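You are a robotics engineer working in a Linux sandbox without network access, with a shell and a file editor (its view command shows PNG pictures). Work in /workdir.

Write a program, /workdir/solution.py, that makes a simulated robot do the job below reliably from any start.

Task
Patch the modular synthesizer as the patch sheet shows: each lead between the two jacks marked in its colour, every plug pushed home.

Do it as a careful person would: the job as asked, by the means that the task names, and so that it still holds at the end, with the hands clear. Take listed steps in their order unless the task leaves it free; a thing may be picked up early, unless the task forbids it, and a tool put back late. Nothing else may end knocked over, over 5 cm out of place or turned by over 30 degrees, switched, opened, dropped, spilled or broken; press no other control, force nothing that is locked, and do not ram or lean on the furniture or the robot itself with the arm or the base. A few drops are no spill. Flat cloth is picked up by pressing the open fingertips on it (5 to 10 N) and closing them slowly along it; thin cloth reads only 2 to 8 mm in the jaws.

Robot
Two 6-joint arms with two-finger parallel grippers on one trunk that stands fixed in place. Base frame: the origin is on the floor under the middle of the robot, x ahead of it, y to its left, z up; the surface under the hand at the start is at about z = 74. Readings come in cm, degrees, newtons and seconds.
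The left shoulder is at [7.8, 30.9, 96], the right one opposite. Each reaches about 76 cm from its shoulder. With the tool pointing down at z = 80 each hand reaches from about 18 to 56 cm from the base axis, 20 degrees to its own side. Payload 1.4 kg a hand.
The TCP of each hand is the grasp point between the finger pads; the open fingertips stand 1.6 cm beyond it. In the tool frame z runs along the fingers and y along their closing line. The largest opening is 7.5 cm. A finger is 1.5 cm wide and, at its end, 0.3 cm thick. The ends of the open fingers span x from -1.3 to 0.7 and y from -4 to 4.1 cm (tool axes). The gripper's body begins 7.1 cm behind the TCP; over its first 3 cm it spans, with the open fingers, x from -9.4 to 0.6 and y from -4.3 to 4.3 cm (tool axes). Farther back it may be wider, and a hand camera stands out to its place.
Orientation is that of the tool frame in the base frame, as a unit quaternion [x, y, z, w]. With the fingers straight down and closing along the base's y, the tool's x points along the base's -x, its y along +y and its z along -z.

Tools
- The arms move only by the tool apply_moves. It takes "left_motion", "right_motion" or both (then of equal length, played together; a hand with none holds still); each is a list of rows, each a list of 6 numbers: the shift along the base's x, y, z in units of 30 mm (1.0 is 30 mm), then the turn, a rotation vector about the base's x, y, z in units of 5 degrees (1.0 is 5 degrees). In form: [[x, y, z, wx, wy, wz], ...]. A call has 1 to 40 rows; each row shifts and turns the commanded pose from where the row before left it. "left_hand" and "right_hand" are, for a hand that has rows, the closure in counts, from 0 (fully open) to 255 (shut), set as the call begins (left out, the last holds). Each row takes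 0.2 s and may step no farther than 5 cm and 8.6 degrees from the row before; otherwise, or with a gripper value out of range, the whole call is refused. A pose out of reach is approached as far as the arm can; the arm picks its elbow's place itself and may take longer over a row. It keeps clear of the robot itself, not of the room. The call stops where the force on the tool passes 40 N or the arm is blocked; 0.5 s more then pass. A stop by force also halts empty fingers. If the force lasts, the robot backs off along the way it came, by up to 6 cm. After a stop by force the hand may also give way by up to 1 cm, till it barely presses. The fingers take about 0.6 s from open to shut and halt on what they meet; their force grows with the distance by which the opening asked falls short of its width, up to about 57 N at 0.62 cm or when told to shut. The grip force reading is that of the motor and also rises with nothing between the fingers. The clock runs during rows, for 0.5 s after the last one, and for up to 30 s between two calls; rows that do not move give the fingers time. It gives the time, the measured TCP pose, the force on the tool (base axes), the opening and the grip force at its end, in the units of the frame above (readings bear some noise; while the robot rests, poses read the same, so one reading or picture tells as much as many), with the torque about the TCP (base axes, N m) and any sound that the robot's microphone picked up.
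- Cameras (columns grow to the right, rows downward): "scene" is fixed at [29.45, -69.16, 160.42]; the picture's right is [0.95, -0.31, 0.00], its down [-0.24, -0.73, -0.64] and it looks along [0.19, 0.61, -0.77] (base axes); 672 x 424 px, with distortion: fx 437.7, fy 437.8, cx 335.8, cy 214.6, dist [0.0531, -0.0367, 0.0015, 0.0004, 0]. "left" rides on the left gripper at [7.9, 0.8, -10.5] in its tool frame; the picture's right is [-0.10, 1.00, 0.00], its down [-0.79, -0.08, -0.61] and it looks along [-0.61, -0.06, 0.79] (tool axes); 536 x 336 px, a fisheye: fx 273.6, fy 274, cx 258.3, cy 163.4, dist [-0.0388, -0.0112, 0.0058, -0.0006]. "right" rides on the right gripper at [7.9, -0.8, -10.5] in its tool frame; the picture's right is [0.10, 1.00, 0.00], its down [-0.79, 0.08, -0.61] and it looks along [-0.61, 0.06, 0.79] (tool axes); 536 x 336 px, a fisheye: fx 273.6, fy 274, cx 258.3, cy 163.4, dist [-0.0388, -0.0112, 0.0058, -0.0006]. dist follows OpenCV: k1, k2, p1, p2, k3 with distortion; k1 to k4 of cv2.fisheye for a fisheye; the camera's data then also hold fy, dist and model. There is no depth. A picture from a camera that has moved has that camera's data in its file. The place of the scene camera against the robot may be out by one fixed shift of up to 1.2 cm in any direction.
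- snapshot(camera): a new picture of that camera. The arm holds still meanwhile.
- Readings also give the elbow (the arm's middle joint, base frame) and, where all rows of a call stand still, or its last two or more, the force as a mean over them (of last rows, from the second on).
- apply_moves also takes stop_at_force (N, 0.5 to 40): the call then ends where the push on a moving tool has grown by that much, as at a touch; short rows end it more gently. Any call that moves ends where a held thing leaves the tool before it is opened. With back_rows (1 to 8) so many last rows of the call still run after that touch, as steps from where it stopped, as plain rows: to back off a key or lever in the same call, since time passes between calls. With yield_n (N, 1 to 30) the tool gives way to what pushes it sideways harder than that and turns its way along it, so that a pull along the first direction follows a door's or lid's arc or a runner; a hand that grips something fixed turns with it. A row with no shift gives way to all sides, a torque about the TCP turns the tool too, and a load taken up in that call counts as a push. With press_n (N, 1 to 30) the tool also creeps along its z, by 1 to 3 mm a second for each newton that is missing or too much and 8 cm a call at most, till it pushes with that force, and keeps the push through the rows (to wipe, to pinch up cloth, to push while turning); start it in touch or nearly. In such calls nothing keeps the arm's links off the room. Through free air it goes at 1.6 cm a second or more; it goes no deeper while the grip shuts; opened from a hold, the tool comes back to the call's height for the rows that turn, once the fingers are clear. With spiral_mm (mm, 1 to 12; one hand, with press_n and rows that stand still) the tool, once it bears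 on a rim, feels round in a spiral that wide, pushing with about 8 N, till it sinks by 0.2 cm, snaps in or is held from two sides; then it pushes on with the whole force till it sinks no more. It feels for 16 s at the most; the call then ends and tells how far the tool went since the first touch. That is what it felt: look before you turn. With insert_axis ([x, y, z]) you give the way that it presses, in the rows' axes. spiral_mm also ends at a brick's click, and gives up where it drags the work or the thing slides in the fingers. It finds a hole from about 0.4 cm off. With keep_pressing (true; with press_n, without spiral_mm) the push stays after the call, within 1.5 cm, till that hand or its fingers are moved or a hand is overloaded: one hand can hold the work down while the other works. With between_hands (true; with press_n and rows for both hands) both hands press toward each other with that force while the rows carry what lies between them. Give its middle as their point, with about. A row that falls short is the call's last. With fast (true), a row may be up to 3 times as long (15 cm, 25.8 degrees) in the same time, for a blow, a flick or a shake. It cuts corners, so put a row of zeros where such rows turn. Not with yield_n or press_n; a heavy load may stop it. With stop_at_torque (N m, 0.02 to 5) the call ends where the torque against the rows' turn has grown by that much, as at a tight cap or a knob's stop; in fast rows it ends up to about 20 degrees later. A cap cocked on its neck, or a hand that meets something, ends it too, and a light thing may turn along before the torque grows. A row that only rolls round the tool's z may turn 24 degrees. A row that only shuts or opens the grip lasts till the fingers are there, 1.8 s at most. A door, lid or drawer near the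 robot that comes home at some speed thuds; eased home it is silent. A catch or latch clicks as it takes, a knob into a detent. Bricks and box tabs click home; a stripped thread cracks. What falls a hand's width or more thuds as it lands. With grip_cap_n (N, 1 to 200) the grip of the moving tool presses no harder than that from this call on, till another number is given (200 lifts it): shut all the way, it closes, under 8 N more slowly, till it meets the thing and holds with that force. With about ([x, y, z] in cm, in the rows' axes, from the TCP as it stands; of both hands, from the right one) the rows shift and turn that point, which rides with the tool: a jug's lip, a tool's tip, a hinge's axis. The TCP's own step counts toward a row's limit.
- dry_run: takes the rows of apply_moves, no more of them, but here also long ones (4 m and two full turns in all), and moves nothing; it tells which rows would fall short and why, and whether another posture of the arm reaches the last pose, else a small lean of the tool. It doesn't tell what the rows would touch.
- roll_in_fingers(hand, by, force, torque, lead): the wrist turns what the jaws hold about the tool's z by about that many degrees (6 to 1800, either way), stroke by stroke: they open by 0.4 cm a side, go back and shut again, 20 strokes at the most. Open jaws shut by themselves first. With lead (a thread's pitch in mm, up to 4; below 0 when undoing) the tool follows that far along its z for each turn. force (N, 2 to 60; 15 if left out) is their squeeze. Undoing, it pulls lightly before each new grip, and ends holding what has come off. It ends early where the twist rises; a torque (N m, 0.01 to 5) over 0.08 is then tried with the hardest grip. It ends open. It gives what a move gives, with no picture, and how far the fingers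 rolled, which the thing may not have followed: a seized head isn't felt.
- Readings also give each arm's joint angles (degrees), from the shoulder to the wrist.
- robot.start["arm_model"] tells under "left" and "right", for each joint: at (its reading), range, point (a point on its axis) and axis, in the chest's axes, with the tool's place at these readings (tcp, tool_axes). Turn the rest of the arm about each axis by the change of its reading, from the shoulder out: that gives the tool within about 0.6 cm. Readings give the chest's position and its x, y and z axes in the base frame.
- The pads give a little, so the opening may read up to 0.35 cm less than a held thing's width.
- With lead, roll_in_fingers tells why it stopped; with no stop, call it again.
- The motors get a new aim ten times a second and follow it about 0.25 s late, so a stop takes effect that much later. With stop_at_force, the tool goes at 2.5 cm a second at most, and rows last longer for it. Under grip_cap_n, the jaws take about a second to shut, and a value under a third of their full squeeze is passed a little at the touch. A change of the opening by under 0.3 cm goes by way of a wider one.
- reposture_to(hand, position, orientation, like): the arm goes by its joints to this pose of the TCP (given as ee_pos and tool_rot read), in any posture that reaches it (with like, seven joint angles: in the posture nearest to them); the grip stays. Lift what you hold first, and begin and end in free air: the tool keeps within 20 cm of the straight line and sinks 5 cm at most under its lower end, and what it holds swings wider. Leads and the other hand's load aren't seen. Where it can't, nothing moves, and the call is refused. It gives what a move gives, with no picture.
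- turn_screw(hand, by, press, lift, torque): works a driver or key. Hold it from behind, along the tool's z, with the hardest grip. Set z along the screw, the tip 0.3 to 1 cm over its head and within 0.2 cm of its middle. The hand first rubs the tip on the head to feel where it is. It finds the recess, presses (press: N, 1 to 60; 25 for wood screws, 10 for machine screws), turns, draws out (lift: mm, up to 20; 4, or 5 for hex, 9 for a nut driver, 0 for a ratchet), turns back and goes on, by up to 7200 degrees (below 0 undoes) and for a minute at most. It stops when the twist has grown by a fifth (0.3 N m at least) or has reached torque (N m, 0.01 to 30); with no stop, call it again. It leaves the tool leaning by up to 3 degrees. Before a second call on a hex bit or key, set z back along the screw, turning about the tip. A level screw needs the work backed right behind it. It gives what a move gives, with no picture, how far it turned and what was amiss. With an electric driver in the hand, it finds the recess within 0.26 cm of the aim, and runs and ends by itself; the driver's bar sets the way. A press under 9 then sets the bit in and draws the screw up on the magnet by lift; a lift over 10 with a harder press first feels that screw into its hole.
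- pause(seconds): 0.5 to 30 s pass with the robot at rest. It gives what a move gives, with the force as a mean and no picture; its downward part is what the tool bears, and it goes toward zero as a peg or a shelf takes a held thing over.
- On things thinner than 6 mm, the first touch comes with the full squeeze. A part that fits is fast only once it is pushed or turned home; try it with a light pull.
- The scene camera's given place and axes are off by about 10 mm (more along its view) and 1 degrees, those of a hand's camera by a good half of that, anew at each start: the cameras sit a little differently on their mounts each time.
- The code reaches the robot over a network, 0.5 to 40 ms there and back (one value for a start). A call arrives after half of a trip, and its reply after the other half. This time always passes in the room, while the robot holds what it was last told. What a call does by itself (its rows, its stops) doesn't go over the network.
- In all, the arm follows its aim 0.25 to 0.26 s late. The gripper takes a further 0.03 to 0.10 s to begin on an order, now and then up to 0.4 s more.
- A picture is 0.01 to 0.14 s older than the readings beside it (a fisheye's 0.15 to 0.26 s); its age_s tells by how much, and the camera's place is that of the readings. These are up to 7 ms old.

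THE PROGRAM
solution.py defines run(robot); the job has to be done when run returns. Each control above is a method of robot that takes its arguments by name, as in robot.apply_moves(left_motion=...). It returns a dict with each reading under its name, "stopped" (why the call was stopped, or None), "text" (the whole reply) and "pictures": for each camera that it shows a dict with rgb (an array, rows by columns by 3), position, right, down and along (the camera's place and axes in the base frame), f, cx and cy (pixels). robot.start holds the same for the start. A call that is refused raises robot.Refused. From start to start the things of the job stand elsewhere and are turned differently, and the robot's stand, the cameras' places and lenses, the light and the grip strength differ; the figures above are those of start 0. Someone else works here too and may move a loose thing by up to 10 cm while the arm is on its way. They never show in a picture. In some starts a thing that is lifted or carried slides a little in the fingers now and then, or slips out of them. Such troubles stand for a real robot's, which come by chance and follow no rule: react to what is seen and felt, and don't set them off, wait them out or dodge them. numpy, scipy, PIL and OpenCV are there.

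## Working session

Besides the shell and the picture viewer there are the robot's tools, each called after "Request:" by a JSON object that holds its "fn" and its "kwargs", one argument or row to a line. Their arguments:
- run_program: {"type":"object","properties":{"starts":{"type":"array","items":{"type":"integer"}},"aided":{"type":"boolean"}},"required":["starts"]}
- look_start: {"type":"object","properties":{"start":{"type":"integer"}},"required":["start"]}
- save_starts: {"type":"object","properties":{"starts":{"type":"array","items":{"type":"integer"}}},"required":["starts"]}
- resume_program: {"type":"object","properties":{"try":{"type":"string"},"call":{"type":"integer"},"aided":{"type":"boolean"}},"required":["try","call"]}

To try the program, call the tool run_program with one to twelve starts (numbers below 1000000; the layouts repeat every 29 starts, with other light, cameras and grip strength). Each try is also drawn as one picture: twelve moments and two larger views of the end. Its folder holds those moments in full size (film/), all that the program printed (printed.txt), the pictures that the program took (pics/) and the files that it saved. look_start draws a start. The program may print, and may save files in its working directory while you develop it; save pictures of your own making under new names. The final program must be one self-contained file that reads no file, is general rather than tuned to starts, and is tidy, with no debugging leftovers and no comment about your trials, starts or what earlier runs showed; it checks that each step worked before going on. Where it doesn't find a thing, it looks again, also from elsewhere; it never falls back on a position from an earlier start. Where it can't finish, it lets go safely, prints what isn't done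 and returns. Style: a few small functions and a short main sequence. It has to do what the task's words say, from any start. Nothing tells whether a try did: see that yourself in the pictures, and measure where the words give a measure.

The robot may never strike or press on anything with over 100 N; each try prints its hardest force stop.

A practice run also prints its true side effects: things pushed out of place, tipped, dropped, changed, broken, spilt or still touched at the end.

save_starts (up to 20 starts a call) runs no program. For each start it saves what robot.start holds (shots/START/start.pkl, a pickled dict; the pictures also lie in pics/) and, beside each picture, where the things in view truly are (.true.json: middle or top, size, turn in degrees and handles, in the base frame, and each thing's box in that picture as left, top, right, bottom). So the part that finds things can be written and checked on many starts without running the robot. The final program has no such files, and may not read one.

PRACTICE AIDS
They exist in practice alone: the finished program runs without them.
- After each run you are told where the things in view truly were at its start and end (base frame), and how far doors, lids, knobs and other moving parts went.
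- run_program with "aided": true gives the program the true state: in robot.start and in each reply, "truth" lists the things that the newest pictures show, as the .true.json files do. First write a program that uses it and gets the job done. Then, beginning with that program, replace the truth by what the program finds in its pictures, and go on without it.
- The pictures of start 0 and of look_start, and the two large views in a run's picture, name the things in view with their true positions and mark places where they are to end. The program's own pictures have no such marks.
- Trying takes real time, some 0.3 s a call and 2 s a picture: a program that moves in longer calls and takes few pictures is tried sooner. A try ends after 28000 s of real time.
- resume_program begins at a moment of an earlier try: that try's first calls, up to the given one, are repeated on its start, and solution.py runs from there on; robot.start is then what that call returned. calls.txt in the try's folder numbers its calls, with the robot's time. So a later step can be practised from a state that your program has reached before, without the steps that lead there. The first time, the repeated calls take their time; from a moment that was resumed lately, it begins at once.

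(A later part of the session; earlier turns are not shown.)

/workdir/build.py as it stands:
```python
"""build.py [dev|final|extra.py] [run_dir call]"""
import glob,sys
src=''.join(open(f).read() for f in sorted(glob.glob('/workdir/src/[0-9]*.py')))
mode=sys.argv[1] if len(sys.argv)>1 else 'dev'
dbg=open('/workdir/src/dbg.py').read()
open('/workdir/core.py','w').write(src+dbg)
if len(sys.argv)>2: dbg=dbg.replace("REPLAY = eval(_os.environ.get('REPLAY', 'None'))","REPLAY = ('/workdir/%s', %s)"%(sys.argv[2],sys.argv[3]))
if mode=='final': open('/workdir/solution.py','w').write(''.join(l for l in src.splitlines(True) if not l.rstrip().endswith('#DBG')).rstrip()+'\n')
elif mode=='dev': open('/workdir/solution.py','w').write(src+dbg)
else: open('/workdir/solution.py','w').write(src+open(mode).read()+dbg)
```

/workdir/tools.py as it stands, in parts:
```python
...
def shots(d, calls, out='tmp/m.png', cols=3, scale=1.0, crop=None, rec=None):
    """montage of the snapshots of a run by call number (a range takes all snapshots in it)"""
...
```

```bash
cd /workdir; cat src/7_job.py src/dbg.py; cat summ.py show.py tools.py
```

```text
# ---------------------------------------------------------------- plugging in

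def fit_held(view, colour, arm):
    """The share of the held plug's outline that fits, and its pose. It is seen almost end-on, so a tilt must show plainly."""
    guesses = [arm.pose @ inv(CARRY_GRASP) @ shift(-along, 0, 0) for along in (0, -0.7, 0.7, -1.4, 1.4)]
    tilted = [guess @ turn(0, tilt, 0) for guess in guesses for tilt in sorted(range(-16, 17, 4), key=abs)]
    plain, free = (fit_plug(view, colour, poses, spread(1, 0.08, 0.3, 0.5, play, 1), 0.6, arm, True)[:2] for poses, play in ((guesses, 0.7), (tilted, 8)))
    return free if free[0] > plain[0] + 0.15 else plain


def watch_plug(bench, arm, colour, jack, roll, held=None):
    """See how the plug sits in the hand and where the jack's mouth is. What is hidden is taken to be as it last was."""
    if not arm.holds_plug():
        raise Trouble(f"the {colour} plug has slipped out")
    view = bench.look(arm)
    share, plug = fit_held(view, colour, arm)
    grasp = inv(plug) @ arm.pose  #DBG
    dbg("held", share, view.located, arm.width, grasp[:3, 3], np.degrees(np.arcsin(grasp[0, [2, 1]])), "tip", apply(inv(socket(view.panel, jack, roll)) @ plug, (TIP, 0, 0)), v=view, tool=arm.pose, plug=plug, colour=colour, width=arm.width)  #DBG
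    if held is None and (share < 0.3 or not view.located):
        raise Trouble(f"the {colour} plug and its jack are not in sight")
    return inv(arm.pose) @ plug if held is None or share > 0.6 else held, socket(view.panel, jack, roll)


def tip_in(mouth, arm, held):
    """Where the held plug's tip is in a jack: its depth, and how far off the axis it is either way."""
    return apply(inv(mouth) @ arm.pose @ held, (TIP, 0, 0))


def has_entered(tip, rim):
    """Whether a tip is in its jack, given how deep the rim seems to be."""
    return norm(tip[1:]) < 0.8 and tip[0] > max(rim + 0.5, 0.4) + 0.2 * ramp(norm(tip[1:]), 0.2, 0.4)


def feel_for_hole(arm, mouth, held):
    """Lean the tip on the jack's rim and stir it, steering it toward the middle, until it sinks."""
    tip, lean = tip_in(mouth, arm, held), np.array([5.0, 0, 0])
    goal, sunk = arm.solve(shift(*mouth[:3, :3] @ ((tip[0] + 0.8, 0, 0) - tip)) @ arm.pose), tip[0] + 0.6
    for force in (2.5, 3.2, 4):
        lean += (0.5, *np.clip(-4 * tip[1:], -1.5, 1.5))
        stir = [lean + (0, force * np.cos(angle), force * np.sin(angle)) for angle in np.arange(8) * np.pi / 4] + [lean]
        arm.aim_at(*(goal + arm.bias + arm.spring(goal, mouth[:3, 3], mouth[:3, :3] @ push) for push in stir), pace=4)
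        tip = tip_in(mouth, arm, held)
        dbg("stir", force, tip)  #DBG
        if tip[0] > sunk:
            return


def poise(bench, arm, mouth, held, depth):
    """The tool that holds a plug so far from its jack, leaning it no more than the knobs and the arm's reach demand."""
    for lean in range(0, 15, 2):
        tool, deeper = (seated(mouth, depth + further, lean) @ inv(held) for further in (0, 2))
        if bench.clearance(deeper, LOOSE, False) > 0.6 and arm.reaches(tool, deeper, margin=3):
            dbg("try" if depth > -2 else "poise", lean)  #DBG
            return tool
    raise Trouble("the hand cannot bring a plug to its jack")


def overhang(bench, jacks):
    """By how much the loop between two jacks reaches over the robot's plate."""
    span = JACKS[jacks[0]] - JACKS[jacks[1]]
    return PLATE_EDGE + LOOP - norm(span) ** 2 / 80 - apply(bench.panel, JACKS[jacks].mean(0))[0]


def carry(bench, colour, arm, jack, roll):
    """Lift the held plug straight off the ground and take it to its jack.

    It goes in front of the knobs, so low as to drag its lead little, unless its loop has to be lifted over the plate's edge.
    """
    if not arm.holds_plug():
        raise Trouble("a plug sits badly in the hand")
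    tool, lifted = poise(bench, arm, socket(bench.panel, jack, roll), inv(CARRY_GRASP), -5), shift(0, 0, 6) @ arm.pose
    height, back, short = 98 if JACKS[jack, 1] else 92.5, np.clip(apply(inv(bench.level), lifted[:3, 3])[0] - 1, 0, 12), 2
    if any(overhang(bench, [first, jack]) > 0 for first in bench.jacks_with(colour)):
        height, back, short = 103, 0, -2
    start, end = shift(-back, 0, 0) @ at_height(lifted, height - 2) @ turn(0, 10, 0), shift(-short, 0, 0) @ at_height(tool, height)
    arm.move(*straight(arm.pose, lifted, 3), start, *straight(start, end, 3), tool, pace=2.5)


def insert(bench, colour, arm, jack, roll):
    """Carry the plug over and guide its tip into the jack as far as it goes lightly. Gives the jack's mouth and the depth.

    A miss tells how deep the rim seems to be. The aim is then varied, most in the way that the plug may tilt in the fingers.
    """
    carry(bench, colour, arm, jack, roll)
    held, mouth = watch_plug(bench, arm, colour, jack, roll)
    rim = 0.12 + 0.6 * max(-inv(held)[0, 3], 0)
    for aside in (shift(0, y, z) for y, z in ((0, 0), (0, 0.3), (0, -0.3), (0, 0), (0, 0.65), (0.3, 0.15), (-0.3, 0.15))):
        arm.move(poise(bench, arm, mouth @ aside, held, min(rim, 0) - 0.55), pace=1.5)
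        held, mouth = watch_plug(bench, arm, colour, jack, roll, held)
        arm.trim(apply(held, (TIP, 0, 0)), mouth @ aside)
        for aim in (1.8, 2.5):
            with suppress(Stopped):
                arm.move(shift(*(aim - tip_in(mouth, arm, held)[0]) * mouth[:3, 0]) @ arm.pose, touch=0.8)
            held, mouth = watch_plug(bench, arm, colour, jack, roll, held)
            if tip_in(mouth, arm, held)[0] < aim - 0.35:
                break
        if not has_entered(tip_in(mouth @ aside, arm, held), rim):
            rim = min(rim, tip_in(mouth, arm, held)[0])
            with suppress(Stopped):
                feel_for_hole(arm, mouth @ aside, held)
            held, mouth = watch_plug(bench, arm, colour, jack, roll, held)
        tip = tip_in(mouth @ aside, arm, held)
        if has_entered(tip, rim):
            return mouth, np.clip(tip[0], 1.1, 2)
        arm.move(shift(*(-3 - tip[0]) * mouth[:3, 0]) @ arm.pose, touch=1.5)
        if arm.stopped:
            arm.renew_aim()
    raise Trouble(f"the {colour} plug does not find its jack")


def push(arm, colour, mouth, depth):
    """Take a plug that stands in its jack more from behind, so that the hand clears the knobs, and push it."""
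    arm.move(seated(mouth, depth) @ PUSH_GRASP, pace=1.5)
    dbg("regrip", difference(arm.pose @ inv(PUSH_GRASP), seated(mouth, depth)))  #DBG
    arm.grip(0)
    if not arm.holds_plug():
        raise Trouble(f"the {colour} plug did not stay in its jack")
    start, inward = arm.pose, mouth[:3, 0]
    for force in (12, 16, 20, 24, 27):
        gone, home = (arm.pose - start)[:3, 3] @ inward, arm.snapped
        arm.press(shift(*(gone + 0.6) * inward) @ start, mouth[:3, 3], force * inward)
        dbg("push", force, arm.snapped, difference(arm.pose @ inv(PUSH_GRASP), seated(mouth, depth)), arm.force, arm.width)  #DBG
        if home or arm.snapped and force >= 20:
            return


def release(arm):
    arm.aim_at(arm.joints, pace=3)
    arm.grip(LOOSE)


def reach_for(bench, arm, jack, roll):
    """Bring the open fingers just in front of a plug that stands in a jack. Gives the jack's mouth as seen from there."""
    plug = seated(socket(bench.panel, jack, roll), 2)
    bench.take(arm).move(plug @ shift(-12, 0, 4) @ PUSH_GRASP, plug @ shift(-2, 0, 2.5) @ PUSH_GRASP, pace=2.5, opening=LOOSE)
    view = bench.look(arm)
    dbg("reach_for", view.located, v=view)  #DBG
    return socket(view.panel, jack, roll)


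def withdraw(arm):
    """Draw the open fingers off a plug in the panel, and upward off its lead."""
    plug = arm.pose @ inv(PUSH_GRASP)
    arm.move(plug @ shift(-2, 0, 2) @ PUSH_GRASP, plug @ shift(-13, 0, 4) @ PUSH_GRASP, pace=2.5)
    if arm.stopped:
        arm.renew_aim()


def push_home(arm, colour, mouth, depth):
    """Push a plug, with a fresh grip each time, until it is heard to snap in."""
    for _ in range(4):
        if not arm.snapped:
            push(arm, colour, mouth, depth)
            release(arm)
        depth = 1.9
    if not arm.snapped:
        raise Trouble(f"the {colour} plug does not snap home")


def raise_loop(bench, first, last):
    """If a lead's loop would hang onto the robot's plate, twist its last plug in the jack so that the loop stands up."""
    span, over = JACKS[first] - JACKS[last], overhang(bench, [first, last])
    if over < 0:
        return
    crowded = any(norm(JACKS[jack] - JACKS[last] - 2.9 * np.sign(span)) < 1 for jack in bench.plugged)
    rolls = np.sign(span[0]) * (np.arange(-20, 21, 10) if crowded else np.arange(-10, 51, 10))
    options = [(arm, [roll for roll in rolls if arm.reaches(seated(socket(bench.panel, last, roll), HOME) @ PUSH_GRASP)])
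               for arm in (bench.busy, *bench.arms)]
    arm, rolls = max(options, key=lambda option: len(option[1]))
    if len(rolls) < 3:
        raise Trouble("a loop cannot be raised off the robot's plate")
    twist = (55 if JACKS[last, 1] else 95) + 10 * over
    mouth = reach_for(bench, arm, last, rolls[0])
    stroke = [seated(mouth, HOME) @ turn(roll - rolls[0], 0, 0) @ PUSH_GRASP for roll in rolls]
    dbg("twist", arm.side, rolls, twist)  #DBG
    way_back = stroke[:1]
    while twist > 15:
        poses = stroke[:round(twist / 10) + 1]
        arm.move(*way_back, pace=1.5)
        arm.grip(0)
        arm.move(*poses[1:], touch=1.5)
        dbg("  twisted", arm.width, difference(arm.pose, poses[-1]), arm.force)  #DBG
        arm.press(poses[-1], mouth[:3, 3], 16 * mouth[:3, 0])
        release(arm)
        twist, way_back = twist - 10 * (len(poses) - 1), poses[::-1]
    withdraw(arm)


# ---------------------------------------------------------------- the job

def recover(bench):
    """After a step has failed, lay back any plug that is in the hand, and draw the hand away."""
    arm = bench.busy
    if arm.holds_plug(by_barrel=False) and arm.picked_at is not None:
        with suppress(Trouble, arm.robot.Refused):
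            back_off(arm)
            lay_down(arm, shift(0, 0, 0.3) @ arm.picked_at)
    arm.picked_at = None
    for _ in range(3):
        with suppress(Trouble, arm.robot.Refused):
            arm.grip(LOOSE)
            back_off(arm)
            return


def plug_in(bench, colour, routes):
    """Get one end of a lead home: a loose plug while a jack is free, else one that stands in its jack."""
    free = [route for route in routes if route[1] not in bench.plugged]
    route = fetch(bench, colour, free) if free else min(routes, key=lambda route: abs(route[2]))
    if route is None:
        return
    arm, jack, _ = route
    arm.snapped = False
    mouth, depth = insert(bench, colour, *route) if free else (reach_for(bench, *route), 1.9)
    bench.plugged[jack], bench.tried, arm.picked_at = colour, [], None
    try:
        release(arm)
        push_home(arm, colour, mouth, depth)
    finally:
        if arm.snapped:
            bench.home.append(jack)
            dbg("HOME", colour, jack)  #DBG
    withdraw(arm)


def patch_lead(bench, colour, jacks):
    """Plug in both ends of a lead. Whenever a step fails, begin again from what is seen."""
    routes = [(arm, jack, roll_at(bench, arm, jack)) for arm in bench.arms for jack in jacks]
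    bench.tried, failed = [], False
    for _ in range(9):
        try:
            if failed:
                check_plugs(bench)
            failed, open_routes = False, [(arm, jack, roll) for arm, jack, roll in routes if roll is not None and jack not in bench.home]
            if open_routes:
                plug_in(bench, colour, open_routes)
                continue
            if all(jack in bench.home for jack in jacks):
                raise_loop(bench, *sorted(jacks, key=bench.home.index))
            return
        except (Trouble, bench.busy.robot.Refused) as trouble:
            print(trouble)
            dbg("TROUBLE", trouble)  #DBG
            if isinstance(trouble, Lost):
                return
            failed, bench.troubles = True, bench.troubles + 1
            if bench.troubles > 20:
                raise Hopeless("too many steps have failed") from trouble
            recover(bench)


def check_plugs(bench):
    """Look over the panel, and forget any plug that is no longer in its jack."""
    views = [view for view in (bench.look_at(7, aside) for aside in (7, -7)) if view]
    if not any(view.located for view in views):
        survey(bench, bench.busy)
        return
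    for view in views: dbg("final", v=view)  #DBG
    for jack, colour in list(bench.plugged.items()):
        scores = [centre_plug(view, view.tint(colour, slack=4), seated(socket(view.panel, jack, 0), HOME), 0.3)[1] for view in views]
        dbg("  seen", colour, jack, np.array(scores))  #DBG
        if max(scores) < 0.2:
            dbg("CHECK", colour, jack, "gone")  #DBG
            del bench.plugged[jack]
            bench.home = [other for other in bench.home if other != jack]


def unfinished(bench, patch):
    """The leads that are not home at both ends. Those for the lower row come first, and then those that lie nearest."""
    inner = {colour: abs(bench.aside(places[0])) for colour, places in bench.places.items()}
    return sorted((colour for colour, jacks in patch.items() if set(jacks) - set(bench.home)),
                  key=lambda colour: (JACKS[patch[colour], 1].min(), inner.get(colour, 99)))


def run(robot):
    bench, patch = Bench(robot), {}
    try:
        survey(bench, bench.left)
        patch = read_patch(bench)
        survey(bench, bench.right)
        find_leads(bench)
        for _ in range(3):
            for colour in unfinished(bench, patch):
                patch_lead(bench, colour, patch[colour])
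            check_plugs(bench)
            if not unfinished(bench, patch):
                break
    except (Hopeless, Trouble, robot.Refused) as trouble:
        print(trouble)
        recover(bench)
    with suppress(Trouble, robot.Refused):
        bench.park(bench.busy)
    left_over = unfinished(bench, patch) if patch else ["all"]
    print(f"Not patched: {', '.join(left_over)}" if left_over else "Every lead is patched and home.")


# ---- development logging and replay
import pickle as _pk, time as _tm, glob as _gl, os as _os, traceback as _tb
_LOG = []; _OUT = [None]; _N = [0]; _REC = []; _WAY = {}
REPLAY = eval(_os.environ.get('REPLAY', 'None'))
def dbg(*a, **keep):
    f = lambda x: np.array2string(np.asarray(x), precision=2, suppress_small=True, max_line_width=200) if isinstance(x, np.ndarray) else ('%.2f' % x if isinstance(x, (float, np.floating)) else str(x))
    print('[%d]' % _N[0], *map(f, a), file=_OUT[0], flush=True)
    if keep:
        _LOG.append((a[0], _N[0], {k: (dict(pose=v.pose, call=v.pic.get('call', 0), cam=v.pic.get('cam')) if isinstance(v, View) else v) for k, v in keep.items()}))
_vi = View.__init__
def _vinit(self, picture, *a, **k):
    _vi(self, picture, *a, **k); self.pic = picture
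View.__init__ = _vinit
def _slim(r):
    return {**r, 'pictures': {c: {**p, 'rgb': cv2.imencode('.png', np.asarray(p['rgb'], np.uint8))[1]} for c, p in r['pictures'].items()}}
def _full(r):
    return {**r, 'pictures': {c: {**p, 'rgb': cv2.imdecode(p['rgb'], 1)} for c, p in r['pictures'].items()}}
def load_run(d):
    return _pk.load(open(d + '/log.pkl', 'rb')), _pk.load(open(d + '/rec.pkl', 'rb'))
def view_of(rec, v):
    return View(_full(rec[v['call']][2])['pictures'][v['cam']], v['pose'])
class EndOfReplay(BaseException): pass
class _Rec:
    def __init__(s, r):
        s._r = r; s._old = _pk.load(open(REPLAY[0] + '/rec.pkl', 'rb'))[:REPLAY[1] + 1] if REPLAY else []
        s.start = _full(s._old[0][2]) if REPLAY else r.start; s.Refused = r.Refused if r else ValueError
        for c, p in s.start['pictures'].items(): p.update(call=0, cam=c)
        _REC.append(('start', {}, _slim(s.start))); s._warned = False
    def __getattr__(s, k):
        def call(**kw):
            _N[0] += 1
            if _N[0] < len(s._old):
                ok, okw, r = s._old[_N[0]]; r = _full(r)
                same = ok == k and okw.keys() == kw.keys() and all(np.shape(okw[x]) == np.shape(kw[x]) and (okw[x] == kw[x] or np.allclose(okw[x], kw[x], atol=.02)) for x in kw)
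                if not same and not s._warned: dbg('  !! REPLAY DIVERGES', k, ok); s._warned = True
                if ok != k: raise EndOfReplay()
            elif s._r is None: raise EndOfReplay()
            else: r = getattr(s._r, k)(**kw)
            for c, p in r['pictures'].items(): p.update(call=_N[0], cam=c)
            _REC.append((k, kw, _slim(r)))
            extra = [l for l in r['text'].split('\n') if not l.startswith(('left_', 'right_', 'clock', 'chest', 'left joints', 'right joints', 'taken', 'stops so far'))]
            if extra or r.get('stopped'): dbg('  !!', k, r.get('stopped'), extra)
            if r.get('truth'): _LOG.append(('truth', _N[0], r['truth']))
            return r
        return call
if 'run' in globals():
    _run = run
    def run(robot):
        _OUT[0] = open('dbg.txt', 'w'); t = _tm.time()
        try: _run(_Rec(robot))
        finally:
            print('real time %.0f s, cpu %.0f s' % (_tm.time() - t, _tm.process_time())); _pk.dump(_LOG, open('log.pkl', 'wb')); _pk.dump(_REC, open('rec.pkl', 'wb'))
"""summ.py dirs: one line per plug"""
import sys,re
for d in sys.argv[1:]:
    print(d); cur=[]
    for l in open(d+'/dbg.txt'):
        m=re.match(r'\[(\d+)\] +(\S+) ?(.*)',l)
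        if not m: continue
        n,k,r=m.groups(); v=[float(x) for x in re.findall(r'-?\d+\.?\d*',r)]
        if k=='plan' and not r.rstrip().endswith('[]'):
            o=min(eval(r[r.index('[('):])); cur.append('[%s] (%.0f,%.0f,h%.0f) %s r%d p%s'%(n,v[0],v[1],v[3],o[1][0].upper(),o[3],o[4])); first=True
        elif k=='relay': cur.append('RELAY '+' '.join(r.split()[:2]))
        elif k=='plug' and v[0]<.75: cur.append('share%.2f'%v[0])
        elif k=='held':
            if first: cur.append('a%.1f z%.1f p%.0f'%(v[2],v[4],v[5])); first=False
            if v[0]<.62: cur.append('s%.1f'%v[0])
            if 'False' in r: cur.append('NOPANEL')
            if v[-3]>-.4: cur.append('d%.1f'%v[-3])
        elif k=='try': cur.append('T'+r.strip())
        elif k=='stir': cur.append('~')
        elif k=='regrip': cur.append('|')
        elif k=='push' and 'True' in r: cur.append('%dN'%v[0])
        elif k=='!!' and 'heard: snap' not in r: cur.append('!!'+r[:110])
        elif k=='twist': cur.append('twist')
        elif k in('HOME','TROUBLE','CHECK'): print('  ',k if k!='HOME' else '',r.strip(),' '.join(cur).replace('~ ','~')); cur=[]
"""show.py dir from to [colour] [exclude regex]"""
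import pickle,sys,re
d=sys.argv[1]; a,b=int(sys.argv[2]),int(sys.argv[3]); name=sys.argv[4] if len(sys.argv)>4 else None; ex=sys.argv[5] if len(sys.argv)>5 else 'XXX'
T={}
try:
    for l in pickle.load(open(d+'/log.pkl','rb')):
        if l[0]=='truth' and name: T[l[1]]=[(*t['centre'],round(t['yaw']+90),t['tilt']) for t in l[2] if t['name']==name+' plug']
except Exception as e: print(e)
last=None
for line in open(d+'/dbg.txt'):
    n=int(line[1:line.index(']')]) if line[0]=='[' else -1
    if not a<=n<=b or "None ['stops so far" in line: continue
    if ' dq ' in line: line=line[:line.index(' dq ')]+line[line.index(' F '):]
    if not re.search(ex,line): print(re.sub(r'\s+',' ',line.rstrip()).replace('[ ','[')[:200])
    if n in T and T[n]!=last: print('    TRUE',T[n]); last=T[n]
import cv2, numpy as np, sys, glob
def mont(files, out, cols=2, scale=1.0, crop=None):
    ims=[cv2.imread(f) if isinstance(f,str) else f for f in files]
    if crop: ims=[i[crop[1]:crop[3],crop[0]:crop[2]] for i in ims]
    ims=[cv2.resize(i,None,fx=scale,fy=scale,interpolation=cv2.INTER_CUBIC if scale>1 else cv2.INTER_AREA) if scale!=1 else i for i in ims]
    h=max(i.shape[0] for i in ims); w=max(i.shape[1] for i in ims)
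    rows=-(-len(ims)//cols); M=np.zeros((rows*h,cols*w,3),np.uint8)
    for k,i in enumerate(ims):
        i=i.copy()
        if isinstance(files[k],str): cv2.putText(i,files[k].split('/')[-1][:-4],(3,14),0,0.5,(0,255,255),1)
        M[k//cols*h:k//cols*h+i.shape[0],k%cols*w:k%cols*w+i.shape[1]]=i
    cv2.imwrite(out,M)
def fitpic(view, half=40, k=5, flip=False):
    px,ed,w,mis=view.fit[:4]; c=px.mean(0).round().astype(int)
    im=np.pad(view.rgb[:,:,::-1].astype(np.uint8),((400,400),(400,400),(0,0)))[c[1]+400-half:c[1]+400+half,c[0]+400-half:c[0]+400+half]
    im=cv2.resize(im,None,fx=k,fy=k,interpolation=cv2.INTER_CUBIC)
    f=lambda p: tuple(((p-c+half+.5)*k-.5).round().astype(int).tolist())
    for p,e,ww in zip(px,ed,w):
        cv2.circle(im,f(p),1,(255,255,255),-1)
        if ww>.3: cv2.circle(im,f(e),2,(255,255,0),1)
    return im
def shots(d, calls, out='tmp/m.png', cols=3, scale=1.0, crop=None, rec=None):
    """montage of the snapshots of a run by call number (a range takes all snapshots in it)"""
    import pickle
    rec=rec or pickle.load(open(d+'/rec.pkl','rb')); ims=[]
    for n in calls:
        if rec[n][0]!='snapshot': continue
        im=cv2.imdecode(list(rec[n][2]['pictures'].values())[0]['rgb'],1)[:,:,::-1].copy()
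        if crop: im=im[crop[1]:crop[3],crop[0]:crop[2]].copy()
        im=cv2.resize(im,None,fx=scale,fy=scale,interpolation=cv2.INTER_CUBIC if scale>1 else cv2.INTER_AREA)
        cv2.putText(im,str(n),(3,14),0,0.5,(255,255,0),1); ims.append(im)
    mont(ims,out,cols)
```

```bash
cd /workdir
python3 summ.py runs/030_start24 runs/030_start41 runs/030_start104 runs/030_start94 | cut -c1-260
```

```text
runs/030_start24
    yellow 2 [15] (6,23,h-1) L r0 p(-5, -15) a0.9 z1.0 p52 T2 d0.1 d1.0 | 20N
    yellow 4 [45] (7,23,h16) L r0 p(-5, -15) a0.7 z1.1 p49 T2 d1.2 | 24N
    purple 6 twist [91] (7,-42,h1) R r0 p(0, 0) a0.7 z1.0 p49 T4 d1.0 | 20N
   TROUBLE the purple plug is not where it was [116] (5,-37,h-38) L r0 p(0, 0) share0.42
   TROUBLE the purple plug is not where it was [129] (5,-37,h-39) L r0 p(0, 0) share0.42
   TROUBLE the purple plug is not where it was [142] (5,-37,h-39) L r0 p(0, 0) share0.45
   TROUBLE no hand gets at a plug [170] (-5,-29,h-73) L r0 p(5, 0)
   TROUBLE no hand gets at a plug [195] (-5,-29,h-72) L r0 p(5, 0)
   TROUBLE no hand gets at a plug [220] (-5,-29,h-72) L r0 p(5, 0)
   TROUBLE no loose purple plug is to be seen 
    blue 13 [248] (6,-25,h2) L r0 p(0, 0) a0.4 z1.0 p48 T0 d1.0 | 24N
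    blue 9 [279] (7,-28,h-30) L r0 p(0, 0) a0.6 z0.9 p48 T0 d-0.2 d0.1 ~~d1.1 | 20N
    red 8 [309] (6,31,h-0) L r0 p(0, 0) a0.5 z1.0 p48 T0 d1.1 | 20N
    red 10 [337] (6,34,h34) L r0 p(0, 0) a0.8 z1.0 p48 T0 d-0.3 d1.1 | 20N
    orange 15 [364] (7,-33,h2) R r10 p(0, 0) a1.4 z0.9 p50 T0 d-0.1 ~~d1.0 | 16N 20N
    orange 14 [393] (5,-34,h-34) L r-5 p(0, 0) a0.5 z1.0 p47 T0 d1.1 | 20N
    green 11 [422] (6,40,h-1) L r0 p(0, 0) a0.2 z0.9 p48 T0 d1.1 | 16N 20N
    green 12 [448] (-1,29,h59) L r0 p(0, -15) a1.0 z0.5 p48 T2 d0.2 ~~~d0.1 T2 d0.2 ~~~d0.2 T2 d-0.3 d0.2 ~~~s0.6 d0.6 T0 d0.2 ~~~d0.2 T0 d0.3 ~d1.0 | 24N
   TROUBLE the left arm stopped short [531] (4,-37,h-41) L r0 p(0, 0) !!apply_moves None ["left hand out of reach, approached as far as the arm can: row 27 (row 27: the arm can't tak
   TROUBLE the purple plug is not where it was [543] (4,-37,h-41) L r0 p(0, 0) share0.00
   TROUBLE the purple plug is not where it was [556] (4,-37,h-41) L r0 p(0, 0) share0.00
   TROUBLE no hand gets at a plug [584] (2,-25,h-1) L r0 p(5, 0)
   TROUBLE no hand gets at a plug [609] (2,-25,h-1) L r0 p(5, 0)
   TROUBLE no hand gets at a plug [634] (2,-25,h-1) L r0 p(5, 0)
   TROUBLE no loose purple plug is to be seen 
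   TROUBLE the left arm stopped short [666] (4,-37,h-41) L r0 p(0, 0) !!apply_moves None ["left hand out of reach, approached as far as the arm can: row 29 (row 29: the arm can't tak
   TROUBLE the purple plug is not where it was [678] (4,-37,h-41) L r0 p(0, 0) share0.00
   TROUBLE the purple plug is not where it was [691] (4,-37,h-41) L r0 p(0, 0) share0.00
   TROUBLE no hand gets at a plug [719] (2,-25,h-1) L r0 p(5, 0)
   TROUBLE no hand gets at a plug [744] (2,-25,h-1) L r0 p(5, 0)
   TROUBLE no hand gets at a plug [769] (2,-25,h-1) L r0 p(5, 0)
   TROUBLE no loose purple plug is to be seen 
runs/030_start41
    yellow 2 [15] (3,24,h1) L r0 p(0, 0) a0.4 z0.9 p48 T2 d1.2 | 20N
    yellow 4 [42] (4,27,h31) L r-5 p(0, 0) a0.8 z0.9 p49 T4 d0.9 | 24N
    purple 6 [72] (-3,-40,h0) R r40 p(0, 0) a0.8 z1.0 p49 T0 d0.1 ~d1.2 | 16N 20N
   TROUBLE the purple plug did not stay in its jack [101] (-6,-36,h-49) L r-10 p(0, 0) a0.5 z0.9 p53 T0 d0.9 d1.8 d1.7 |
   CHECK purple 5 gone 
   TROUBLE no hand gets at a plug [151] (-9,-23,h42) L r-10 p(0, 0)
   TROUBLE no hand gets at a plug [176] (-9,-23,h43) L r-10 p(0, 0)
   TROUBLE no hand gets at a plug [201] (-9,-23,h42) L r-10 p(0, 0)
   TROUBLE no hand gets at a plug [226] (-9,-23,h95) R r50 p(0, 0)
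   TROUBLE the purple plug is not where it was [251] (-9,-23,h5) L r-10 p(0, 0) RELAY right margin share0.00
   TROUBLE the purple plug is not where it was [280] (-12,-23,h0) L r-10 p(0, 0) RELAY right margin share0.00
   TROUBLE no hand gets at a plug [309] (-9,-23,h94) R r50 p(0, 0)
    blue 13 [315] (-1,-23,h1) L r-30 p(0, 0) a0.1 z0.9 p48 T2 d0.1 ~d1.2 | 16N 20N
    blue 9 [348] (0,-27,h-35) L r0 p(0, 0) a0.0 z0.9 p48 T4 d0.8 | 24N
    orange 15 [376] (-2,-32,h1) L r-35 p(0, 0) a0.3 z0.9 p49 T2 d1.1 | 20N
    orange 14 [408] (-3,-34,h-56) L r-30 p(0, 0) a0.6 z0.9 p48 T4 d0.9 | 20N
    red 8 [440] (3,32,h2) L r0 p(0, 0) a0.4 z0.9 p48 T4 d0.8 | 27N
    red 10 [470] (5,35,h43) L r0 p(0, 0) a0.3 z0.9 p48 T4 d0.0 ~~d0.8 | 24N
    green 11 [500] (4,40,h1) L r-30 p(0, 0) a0.6 z0.9 p48 T4 d0.9 | 20N
    green 12 [530] (-4,27,h72) L r-30 p(0, -30) a-0.1 z0.9 p49 T0 d-0.1 d1.4 | 20N
   TROUBLE the purple plug does not find its jack [565] (-11,-2,h66) L r-10 p(0, -15) a0.4 z0.8 p48 s0.4 T4 s0.3 s0.5 d-0.1 ~~~s0.4 T0 s0.5 s0.6 ~~~s0.6 T0 s0.5 s0.5 ~~~s0.4 T0 s0.5 s0.5 ~~~s0.4 T0 s0.5 s0.5 ~~~s0.4 T0 s0.5 d-0.3 s0.6 ~~~s0.4 T0 s0.4 s0.5 ~~~s
   TROUBLE the purple plug is not where it was [682] (-11,3,h66) L r-10 p(0, -15) share0.00
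   TROUBLE the purple plug is not where it was [697] (-11,3,h66) L r-10 p(0, -15) share0.00
   TROUBLE the purple plug is not where it was [712] (-11,3,h66) L r-10 p(0, -15) share0.00
   TROUBLE the purple plug does not find its jack [730] (-10,-1,h66) L r-10 p(0, -15) share0.72 share0.72 a0.2 z0.4 p48 T2 ~~~T4 ~~~T4 ~~~~~~~~~~~~~~~
   TROUBLE the purple plug does not find its jack [845] (-18,-1,h89) R r50 p(0, -15) a1.1 z0.9 p49 T6 ~~~T0 ~~~~~~NOPANEL ~~~NOPANEL d-0.0 ~~~NOPANEL ~~~NOPANEL ~~~
   TROUBLE the purple plug does not find its jack [964] (-17,-0,h84) R r50 p(0, -15) a1.3 z0.2 p51 T0 s0.6 NOPANEL d0.0 ~~~s0.6 T0 NOPANEL ~NOPANEL ~~~NOPANEL ~~~NOPANEL d0.2 ~~~NOPANEL ~~!!apply_moves stopped in row 11 (right hand): the arm was blocked; the c
   TROUBLE the purple plug does not find its jack [1081] (-17,-0,h74) L r-10 p(5, -15) a-0.8 z0.7 p48 T0 s0.6 d-0.2 d0.2 ~~~T0 d0.3 d0.5 ~~~d0.2 T0 d-0.0 d0.3 ~~~T0 d0.4 d0.6 ~~~d0.5 T0 d0.4 ~~~d0.4 T0 ~~~d-0.1 T0 d0.3 ~~~d0.2
   TROUBLE no hand gets at a plug [1206] (-5,-23,h20) L r-10 p(0, 0)
   TROUBLE the purple plug does not find its jack [1221] (-17,-1,h76) L r-10 p(0, -15) share0.62 a-0.3 z0.2 p47 s0.5 T0 s0.5 d-0.0 s0.6 d-0.1 ~~~s0.5 d0.0 T0 s0.5 d-0.0 s0.6 d0.2 ~~~d0.1 T4 ~~~s0.6 T4 d-0.3 ~~~NOPANEL d-0.2 T6 d0.2 ~~~d0.2 T6 d0.0 ~~~d-0.2 T4 
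   TROUBLE the purple plug does not find its jack [1333] (-17,-1,h75) L r-10 p(5, -15) share0.74 share0.63 a-1.0 z0.7 p37 s0.6 T6 s0.4 NOPANEL s0.5 NOPANEL d0.3 ~~~s0.4 d0.3 T6 s0.4 s0.5 NOPANEL ~~~s0.4 T6 s0.5 s0.5 d-0.2 ~~~s0.4 d-0.3 T6 s0.4 s0.3 NOPANEL d0.
   TROUBLE the purple plug does not find its jack [1445] (-18,0,h66) R r55 p(0, 0) share0.66 a-0.8 z0.5 p48 s0.6 T0 s0.5 s0.6 ~~~s0.6 T0 s0.4 ~~~d0.4 s0.4 ~~~~~~s0.6 ~~~s0.6 s0.4 s0.6 ~~~s0.5 s0.4 ~~~
   TROUBLE the purple plug did not stay in its jack [1567] (-19,1,h63) L r-10 p(10, 0) a-1.2 z0.8 p48 T0 d0.7 ~~~d0.1 T0 d0.0 d0.5 ~~~T0 d1.0 ~~~d-0.4 T0 d-0.1 d0.3 ~~~d0.1 T0 d-0.3 d0.5 |
runs/030_start104
    yellow 2 [15] (4,24,h3) L r0 p(0, 0) a0.5 z1.0 p49 T4 d0.9 | 24N
    yellow 4 [42] (5,28,h39) L r-10 p(0, 0) a0.6 z0.9 p48 T4 d0.8 | 20N
    purple 6 [69] (-6,-39,h2) R r30 p(0, 0) a0.9 z1.0 p49 T4 s0.6 d0.1 ~d1.1 | 16N 20N
   TROUBLE the purple plug did not stay in its jack [98] (-6,-46,h-62) R r40 p(0, 0) a-0.5 z0.8 p49 T0 s0.6 d1.2 |
   CHECK purple 5 gone 
    purple 5 [129] (-8,-5,h57) L r-10 p(-5, 0) a-0.2 z1.0 p48 T0 d1.2 | 24N
    blue 13 [160] (-4,-23,h4) L r-30 p(0, 0) a0.4 z1.2 p49 T2 d1.0 | 24N
    blue 9 [190] (-1,-24,h-30) L r-10 p(0, 15) a0.9 z1.1 p48 T2 d0.9 | 27N
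    orange 15 [220] (-5,-31,h3) R r45 p(0, 0) a1.2 z1.0 p50 T0 d0.9 | 16N 20N
    orange 14 [245] (-3,-38,h-55) R r45 p(0, 0) a0.9 z1.0 p49 T6 d-0.2 ~~d0.7 | 16N 20N
    red 8 [276] (5,32,h4) L r-5 p(0, 0) a0.3 z0.9 p48 T0 d1.0 | 24N
    red 10 [302] (2,33,h45) L r-10 p(0, 0) a0.5 z0.9 p48 T2 d0.8 | 20N
    green 11 [332] (5,41,h3) L r-25 p(0, 0) a0.2 z0.9 p48 T2 d0.1 ~d1.1 | 16N 20N
    green 12 [362] (-2,28,h70) L r-25 p(0, -30) a0.2 z0.9 p48 T2 d0.1 ~~~d1.2 | 20N
runs/030_start94
    yellow 2 [15] (-1,23,h-1) L r0 p(0, 0) a0.7 z0.9 p49 T4 d1.0 | 24N
    yellow 4 [41] (0,26,h33) L r0 p(0, 0) a0.7 z0.9 p48 T4 d0.9 | 24N
    purple 6 [68] (1,-41,h-2) L r-10 p(0, -15) a1.2 z0.9 p49 T6 d0.2 ~d1.1 | 24N
    purple 5 [98] (-3,-36,h-49) L r0 p(0, 0) a0.4 z0.9 p48 T2 d1.3 | 20N
    blue 13 [127] (0,-24,h-1) L r-25 p(0, 0) a0.5 z0.9 p48 T4 d0.9 | | 16N 20N
    blue 9 [167] (2,-27,h-44) L r0 p(0, 0) a0.6 z0.9 p48 T2 d-0.3 d1.1 | 20N
    red 8 [197] (-1,31,h-1) L r0 p(0, 0) a0.5 z0.9 p49 T2 d1.0 | 27N
    red 10 [229] (1,35,h38) L r0 p(0, 0) a0.7 z0.9 p48 T2 d-0.3 d1.1 | 24N
   TROUBLE the fingers missed the orange plug [259] (1,-34,h0) L r-30 p(0, 0)
    orange 15 !!apply_moves None ['heard: thud'] [277] (-2,-33,h-7) L r-30 p(0, 0) a0.7 z0.9 p49 T4 d-0.2 d1.0 | 20N
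    orange 14 [308] (0,-35,h-44) L r-25 p(0, 0) a0.5 z0.9 p48 T4 d0.9 | 24N
    green 11 [337] (-1,40,h-2) L r0 p(0, 0) a0.6 z0.9 p49 T2 d-0.3 d1.2 | 20N
    green 12 [369] (-7,31,h74) L r-25 p(0, -30) a1.5 z0.9 p48 T10 d-0.3 d0.8 | | 16N 20N
```

```bash
cd /workdir; python3 show.py runs/030_start24 108 145 purple 'errors'; python3 -c "
from tools import *
shots('runs/030_start24', range(110,130), cols=3)"
```

```text
[109] push 12 False [1.37 -0.05 -0.03 0.52 0.05 -0.47] [-11. -5.7 7.7] 1.31
    TRUE [(35.5, 2.8, 81.7, -1, 37), (43.8, -22.6, 75.7, -60, 82)]
[110] push 16 False [1.74 -0.1 -0. 0.12 0.49 -0.08] [-13.9 -4.9 13.9] 1.31
    TRUE [(35.7, 2.8, 81.5, -1, 37), (43.8, -22.6, 75.7, -60, 82)]
[111] !! apply_moves None ['heard: snap']
    TRUE [(36.3, 2.8, 80.7, -1, 37), (43.8, -22.6, 75.7, -60, 82)]
[111] push 20 True [2.72 -0.08 0.02 0.64 0.34 -0.41] [-12. -4.2 13.4] 1.31
[113] HOME purple 6
    TRUE [(36.3, 2.8, 80.7, -1, 36), (43.8, -22.6, 75.7, -60, 82)]
[114] move right 9 [32.18 3.35 95.69] err [0.23 -0.08 -0.1 ] [0.19 0.13 0.03] F [0.6 -1.8 -3.6] w 2.39
[115] move right 7 [33.68 -15.7 99.22] err [-0.02 -0.22 0.22] [0.04 -0.27 -0.21] F [5. 3.7 3.3] w 7.47
[116] marks 35
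[116] spot purple 0.99 0.85 [43.57 -21.67 75.6 ] -40.00
[116] spot purple 0.71 0.55 [35.62 11.33 75.6 ] 40.00
[116] spot purple 0.50 0.44 [32.32 -13.12 75.6 ] 150.00
[116] lookout purple right 1
[116] plan [5.2 -36.93 75.59] -38.24 [(281, 'right', 5, 15, (0, 0)), (270, 'left', 5, 0, (0, 0))]
[117] move right 10 [24.88 -52.09 99.84] err [-0.12 -0.09 -0.16] [0.03 0.31 -0.48] F [-4.9 5.2 -3.9] w 7.47
[118] move left 35 [36.83 -16.89 85.71] err [-0.71 0.08 0.12] [0.4 0.3 -0.46] F [-6.9 9.8 -3.2] w 3.20
[119] marks 0
[119] plug 0.42 [41.57 -21.13 75.51] [-0.02 0.49 0. ] -41.52
[119] TROUBLE the purple plug is not where it was
[121] move left 7 [33.43 -16.99 95.1 ] err [-0.08 -0.01 0.1 ] [-0.47 -0.27 0.06] F [-4.5 9.2 -2.8] w 2.38
[123] move left 15 [32.31 23.6 98.95] err [0.01 0.05 -0.05] [0.06 0.27 -0.14] F [4.9 -2.5 2.3] w 7.49
[124] marks 28
[125] move left 6 [32.02 9.45 99.12] err [-0.07 -0.1 0.12] [0.16 0.21 -0.42] F [-5.5 3.9 -3.5] w 7.49
[126] marks 31
[126] final
[126] final
[126] seen yellow 2 [0.71 0.88]
[126] seen yellow 4 [0.84 0.82]
[126] seen purple 6 [0.77 0.8 ]
[127] move left 12 [24.87 51.96 99.7 ] err [-0.13 -0.04 -0.3 ] [-0.09 0.26 0.22] F [5.2 2.9 4. ] w 7.49
[128] move right 13 [33.74 -15.32 99.11] err [0.03 0.16 0.11] [-0.03 -0.42 0.4 ] F [4.5 1. 2.3] w 7.47
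[129] marks 34
[129] spot purple 0.99 0.85 [43.42 -21.72 75.6 ] -40.00
[129] spot purple 0.72 0.62 [35.77 11.28 75.6 ] 40.00
[129] spot purple 0.52 0.14 [32.32 -13.17 75.6 ] 150.00
[129] lookout purple right 1
[129] plan [5.23 -37.04 75.6 ] -38.68 [(282, 'right', 5, 15, (0, 0)), (271, 'left', 5, 0, (0, 0))]
[130] move right 10 [24.78 -51.98 99.91] err [-0.22 0.02 -0.09] [0.15 0.19 -0.59] F [-4.2 5. -3.4] w 7.47
[131] move left 35 [36.76 -16.76 86.31] err [-0.83 0.29 0.72] [0.23 0.25 -0.48] F [-8.1 12.6 -1.9] w 3.21
[132] marks 0
[132] plug 0.42 [41.66 -21.12 75.62] [0.03 -1.32 0. ] -41.67
[132] TROUBLE the purple plug is not where it was
[134] move left 7 [33.43 -17.3 95.11] err [-0.15 -0.15 0.11] [-0.24 -0.03 -0.18] F [-5.1 11.3 -4.6] w 2.43
[136] move left 15 [32.23 23.74 98.96] err [-0.07 0.19 -0.04] [0.02 -0.06 -0.21] F [4.1 -2.8 2.7] w 7.51
[137] marks 28
[138] move left 6 [31.78 9.46 98.72] err [-0.31 -0.1 -0.28] [0.29 0.25 -0.14] F [-6.4 4.5 -5. ] w 7.51
[139] marks 32
[139] final
[139] final
[139] seen yellow 2 [0.73 0.86]
[139] seen yellow 4 [0.85 0.78]
[139] seen purple 6 [0.76 0.78]
[140] move left 12 [25.23 52.15 99.88] err [0.23 0.15 -0.12] [-0.18 0.29 0.17] F [4.4 3.7 2.7] w 7.51
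[141] move right 13 [33.68 -15.43 99.19] err [-0.02 0.04 0.19] [-0.07 0.01 0.3 ] F [6.2 3. 3.4] w 7.47
[142] marks 34
[142] spot purple 1.00 0.85 [43.42 -21.66 75.6 ] -40.00
[142] spot purple 0.67 0.57 [35.62 11.34 75.6 ] 40.00
[142] spot purple 0.52 0.00 [32.32 -13.11 75.6 ] 150.00
[142] lookout purple right 1
[142] plan [5.18 -36.97 75.59] -38.68 [(282, 'right', 5, 15, (0, 0)), (271, 'left', 5, 0, (0, 0))]
[143] move right 10 [25.26 -52.03 100.08] err [0.26 -0.03 0.08] [-0.08 0.2 -0.4 ] F [-4.4 5.5 -5.3] w 7.47
[144] move left 35 [36.71 -16.58 86.02] err [-0.84 0.4 0.42] [0.47 0.24 -0.57] F [-7.2 11.1 -1.4] w 3.20
[145] marks 0
[145] plug 0.45 [41.62 -21.17 75.78] [0.07 -2.14 0. ] -42.19
[145] TROUBLE the purple plug is not where it was
```

View /workdir/tmp/m.png

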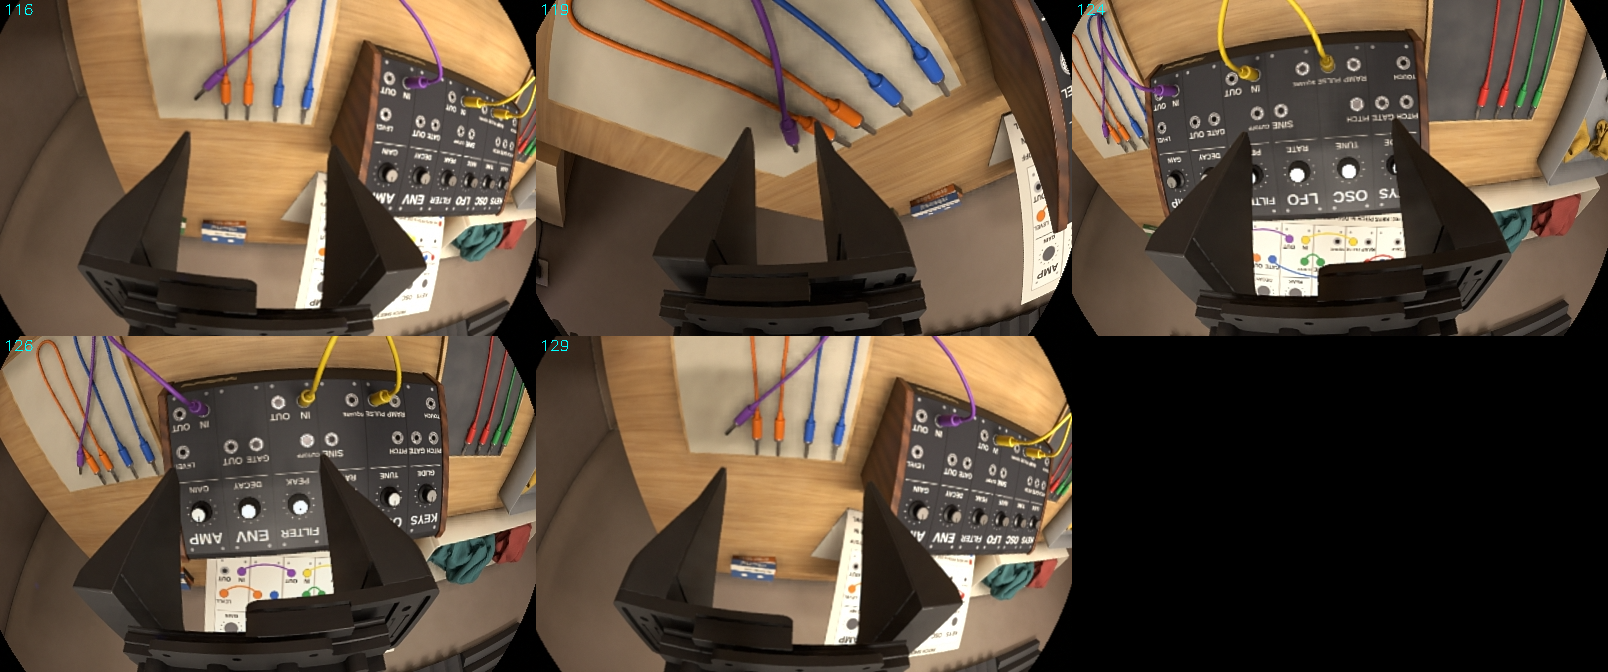

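```bash
cd /workdir; cat t56.py; python3 build.py dev >/dev/null; python3 t56.py 030_start24:119 030_start24:132 030_start24:145; python3 show.py runs/030_start24 72 108 purple 'errors|move|trim' | grep -v "^\[.*spot" | head -40
```

```text
"""t56.py dir:call ... : overlay of the logged approach fits"""
from core import *
import core,sys
from tools import *
core.dbg=lambda *a,**k:None
ims=[];C={}
for a in sys.argv[1:]:
    d,n=a.split(':'); n=int(n); d='runs/'+d
    if d not in C: C[d]=load_run(d)
    log,rec=C[d]; l=[x for x in log if x[0]=='plug' and x[1]==n][0][2]; v=view_of(rec,l['v'])
    s,p,_=fit_plug(v,l['colour'],[l['plug']],spread(.3,1,.4,.5,3,8),1)
    print(a,round(s,2),'score %.2f'%v.fit[4],apply(inv(p),v.eye).round(1),difference(p,l['plug']).round(1)); ims.append(fitpic(v,36,5))
mont(ims,'tmp/m.png',4)
030_start24:119 0.17 score 0.25 [-18.3  -0.4  15.3] [-0.1 -0.1 -0.3  0.   1.4 -3.9]
030_start24:132 0.42 score 0.24 [-17.3   0.9  16.8] [-0.  -0.  -0.  -0.  -1.2  0.2]
030_start24:145 0.46 score 0.23 [-17.1   0.9  16.8] [-0.  -0.  -0.   0.  -1.5  0.3]
[72] HOME yellow 4
    TRUE [(46.3, -25.5, 75.6, 2, 90), (46.4, -29.6, 75.6, 2, 90)]
[75] marks 27
[75] reach_for True
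[75] twist left [np.float64(10.0), np.float64(-0.0), np.float64(-10.0), np.float64(-20.0), np.float64(-30.0), np.float64(-40.0), np.float64(-50.0)] 110.85
[78] twisted 1.27 [-0.13 -0.07 -0.11 -0.18 -0.37 0.3 ] [4. -1.3 1. ]
[84] twisted 1.28 [-0.15 -0. -0.09 -0.04 -0.51 0.39] [4.2 -2.1 0.6]
[91] marks 35
[91] lookout purple right 2
[91] plan [7.01 -41.52 75.6 ] 1.28 [(320, 'right', 5, 15, (0, 0)), (237, 'right', 6, 0, (0, 0)), (349, 'left', 5, 0, (-5, -30)), (281, 'left', 6, 0, (-5, -30))]
[93] marks 15
[93] plug 0.95 [43.87 -25.08 75.69] [-0. 0.1 0. ] 2.08
[95] marks 0
[95] plug 0.85 [43.84 -25.13 75.74] [-0.01 -1.17 -0. ] 1.69
[98] poise 0
    TRUE [(46.3, -25.6, 75.6, 2, 90), (46.4, -29.6, 75.6, 2, 90)]
    TRUE [(32.4, 2.7, 87.2, -1, 36), (43.8, -22.6, 75.7, -67, 82)]
[100] marks 23
[100] held 0.91 True 1.22 [0.74 -0.02 0.98] [49.04 -0.32] tip [-4.51 -0.18 0.49]
[100] try 4
    TRUE [(34.0, 2.9, 83.6, 0, 39), (43.8, -22.6, 75.7, -64, 82)]
[102] marks 22
[102] held 0.81 True 1.22 [0.7 -0.02 0.97] [48.9 -0.79] tip [-0.68 -0. -0.06]
    TRUE [(35.0, 2.8, 82.3, 0, 39), (43.8, -22.6, 75.7, -61, 82)]
[104] marks 20
[104] held 0.91 True 1.22 [0.7 -0.02 0.97] [48.76 -1.13] tip [1. -0.06 0.03]
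    TRUE [(35.1, 2.7, 82.4, 0, 37), (43.8, -22.6, 75.7, -60, 82)]
[107] regrip [0.25 -0.07 -0.18 -0.01 0.61 -0.29]
```

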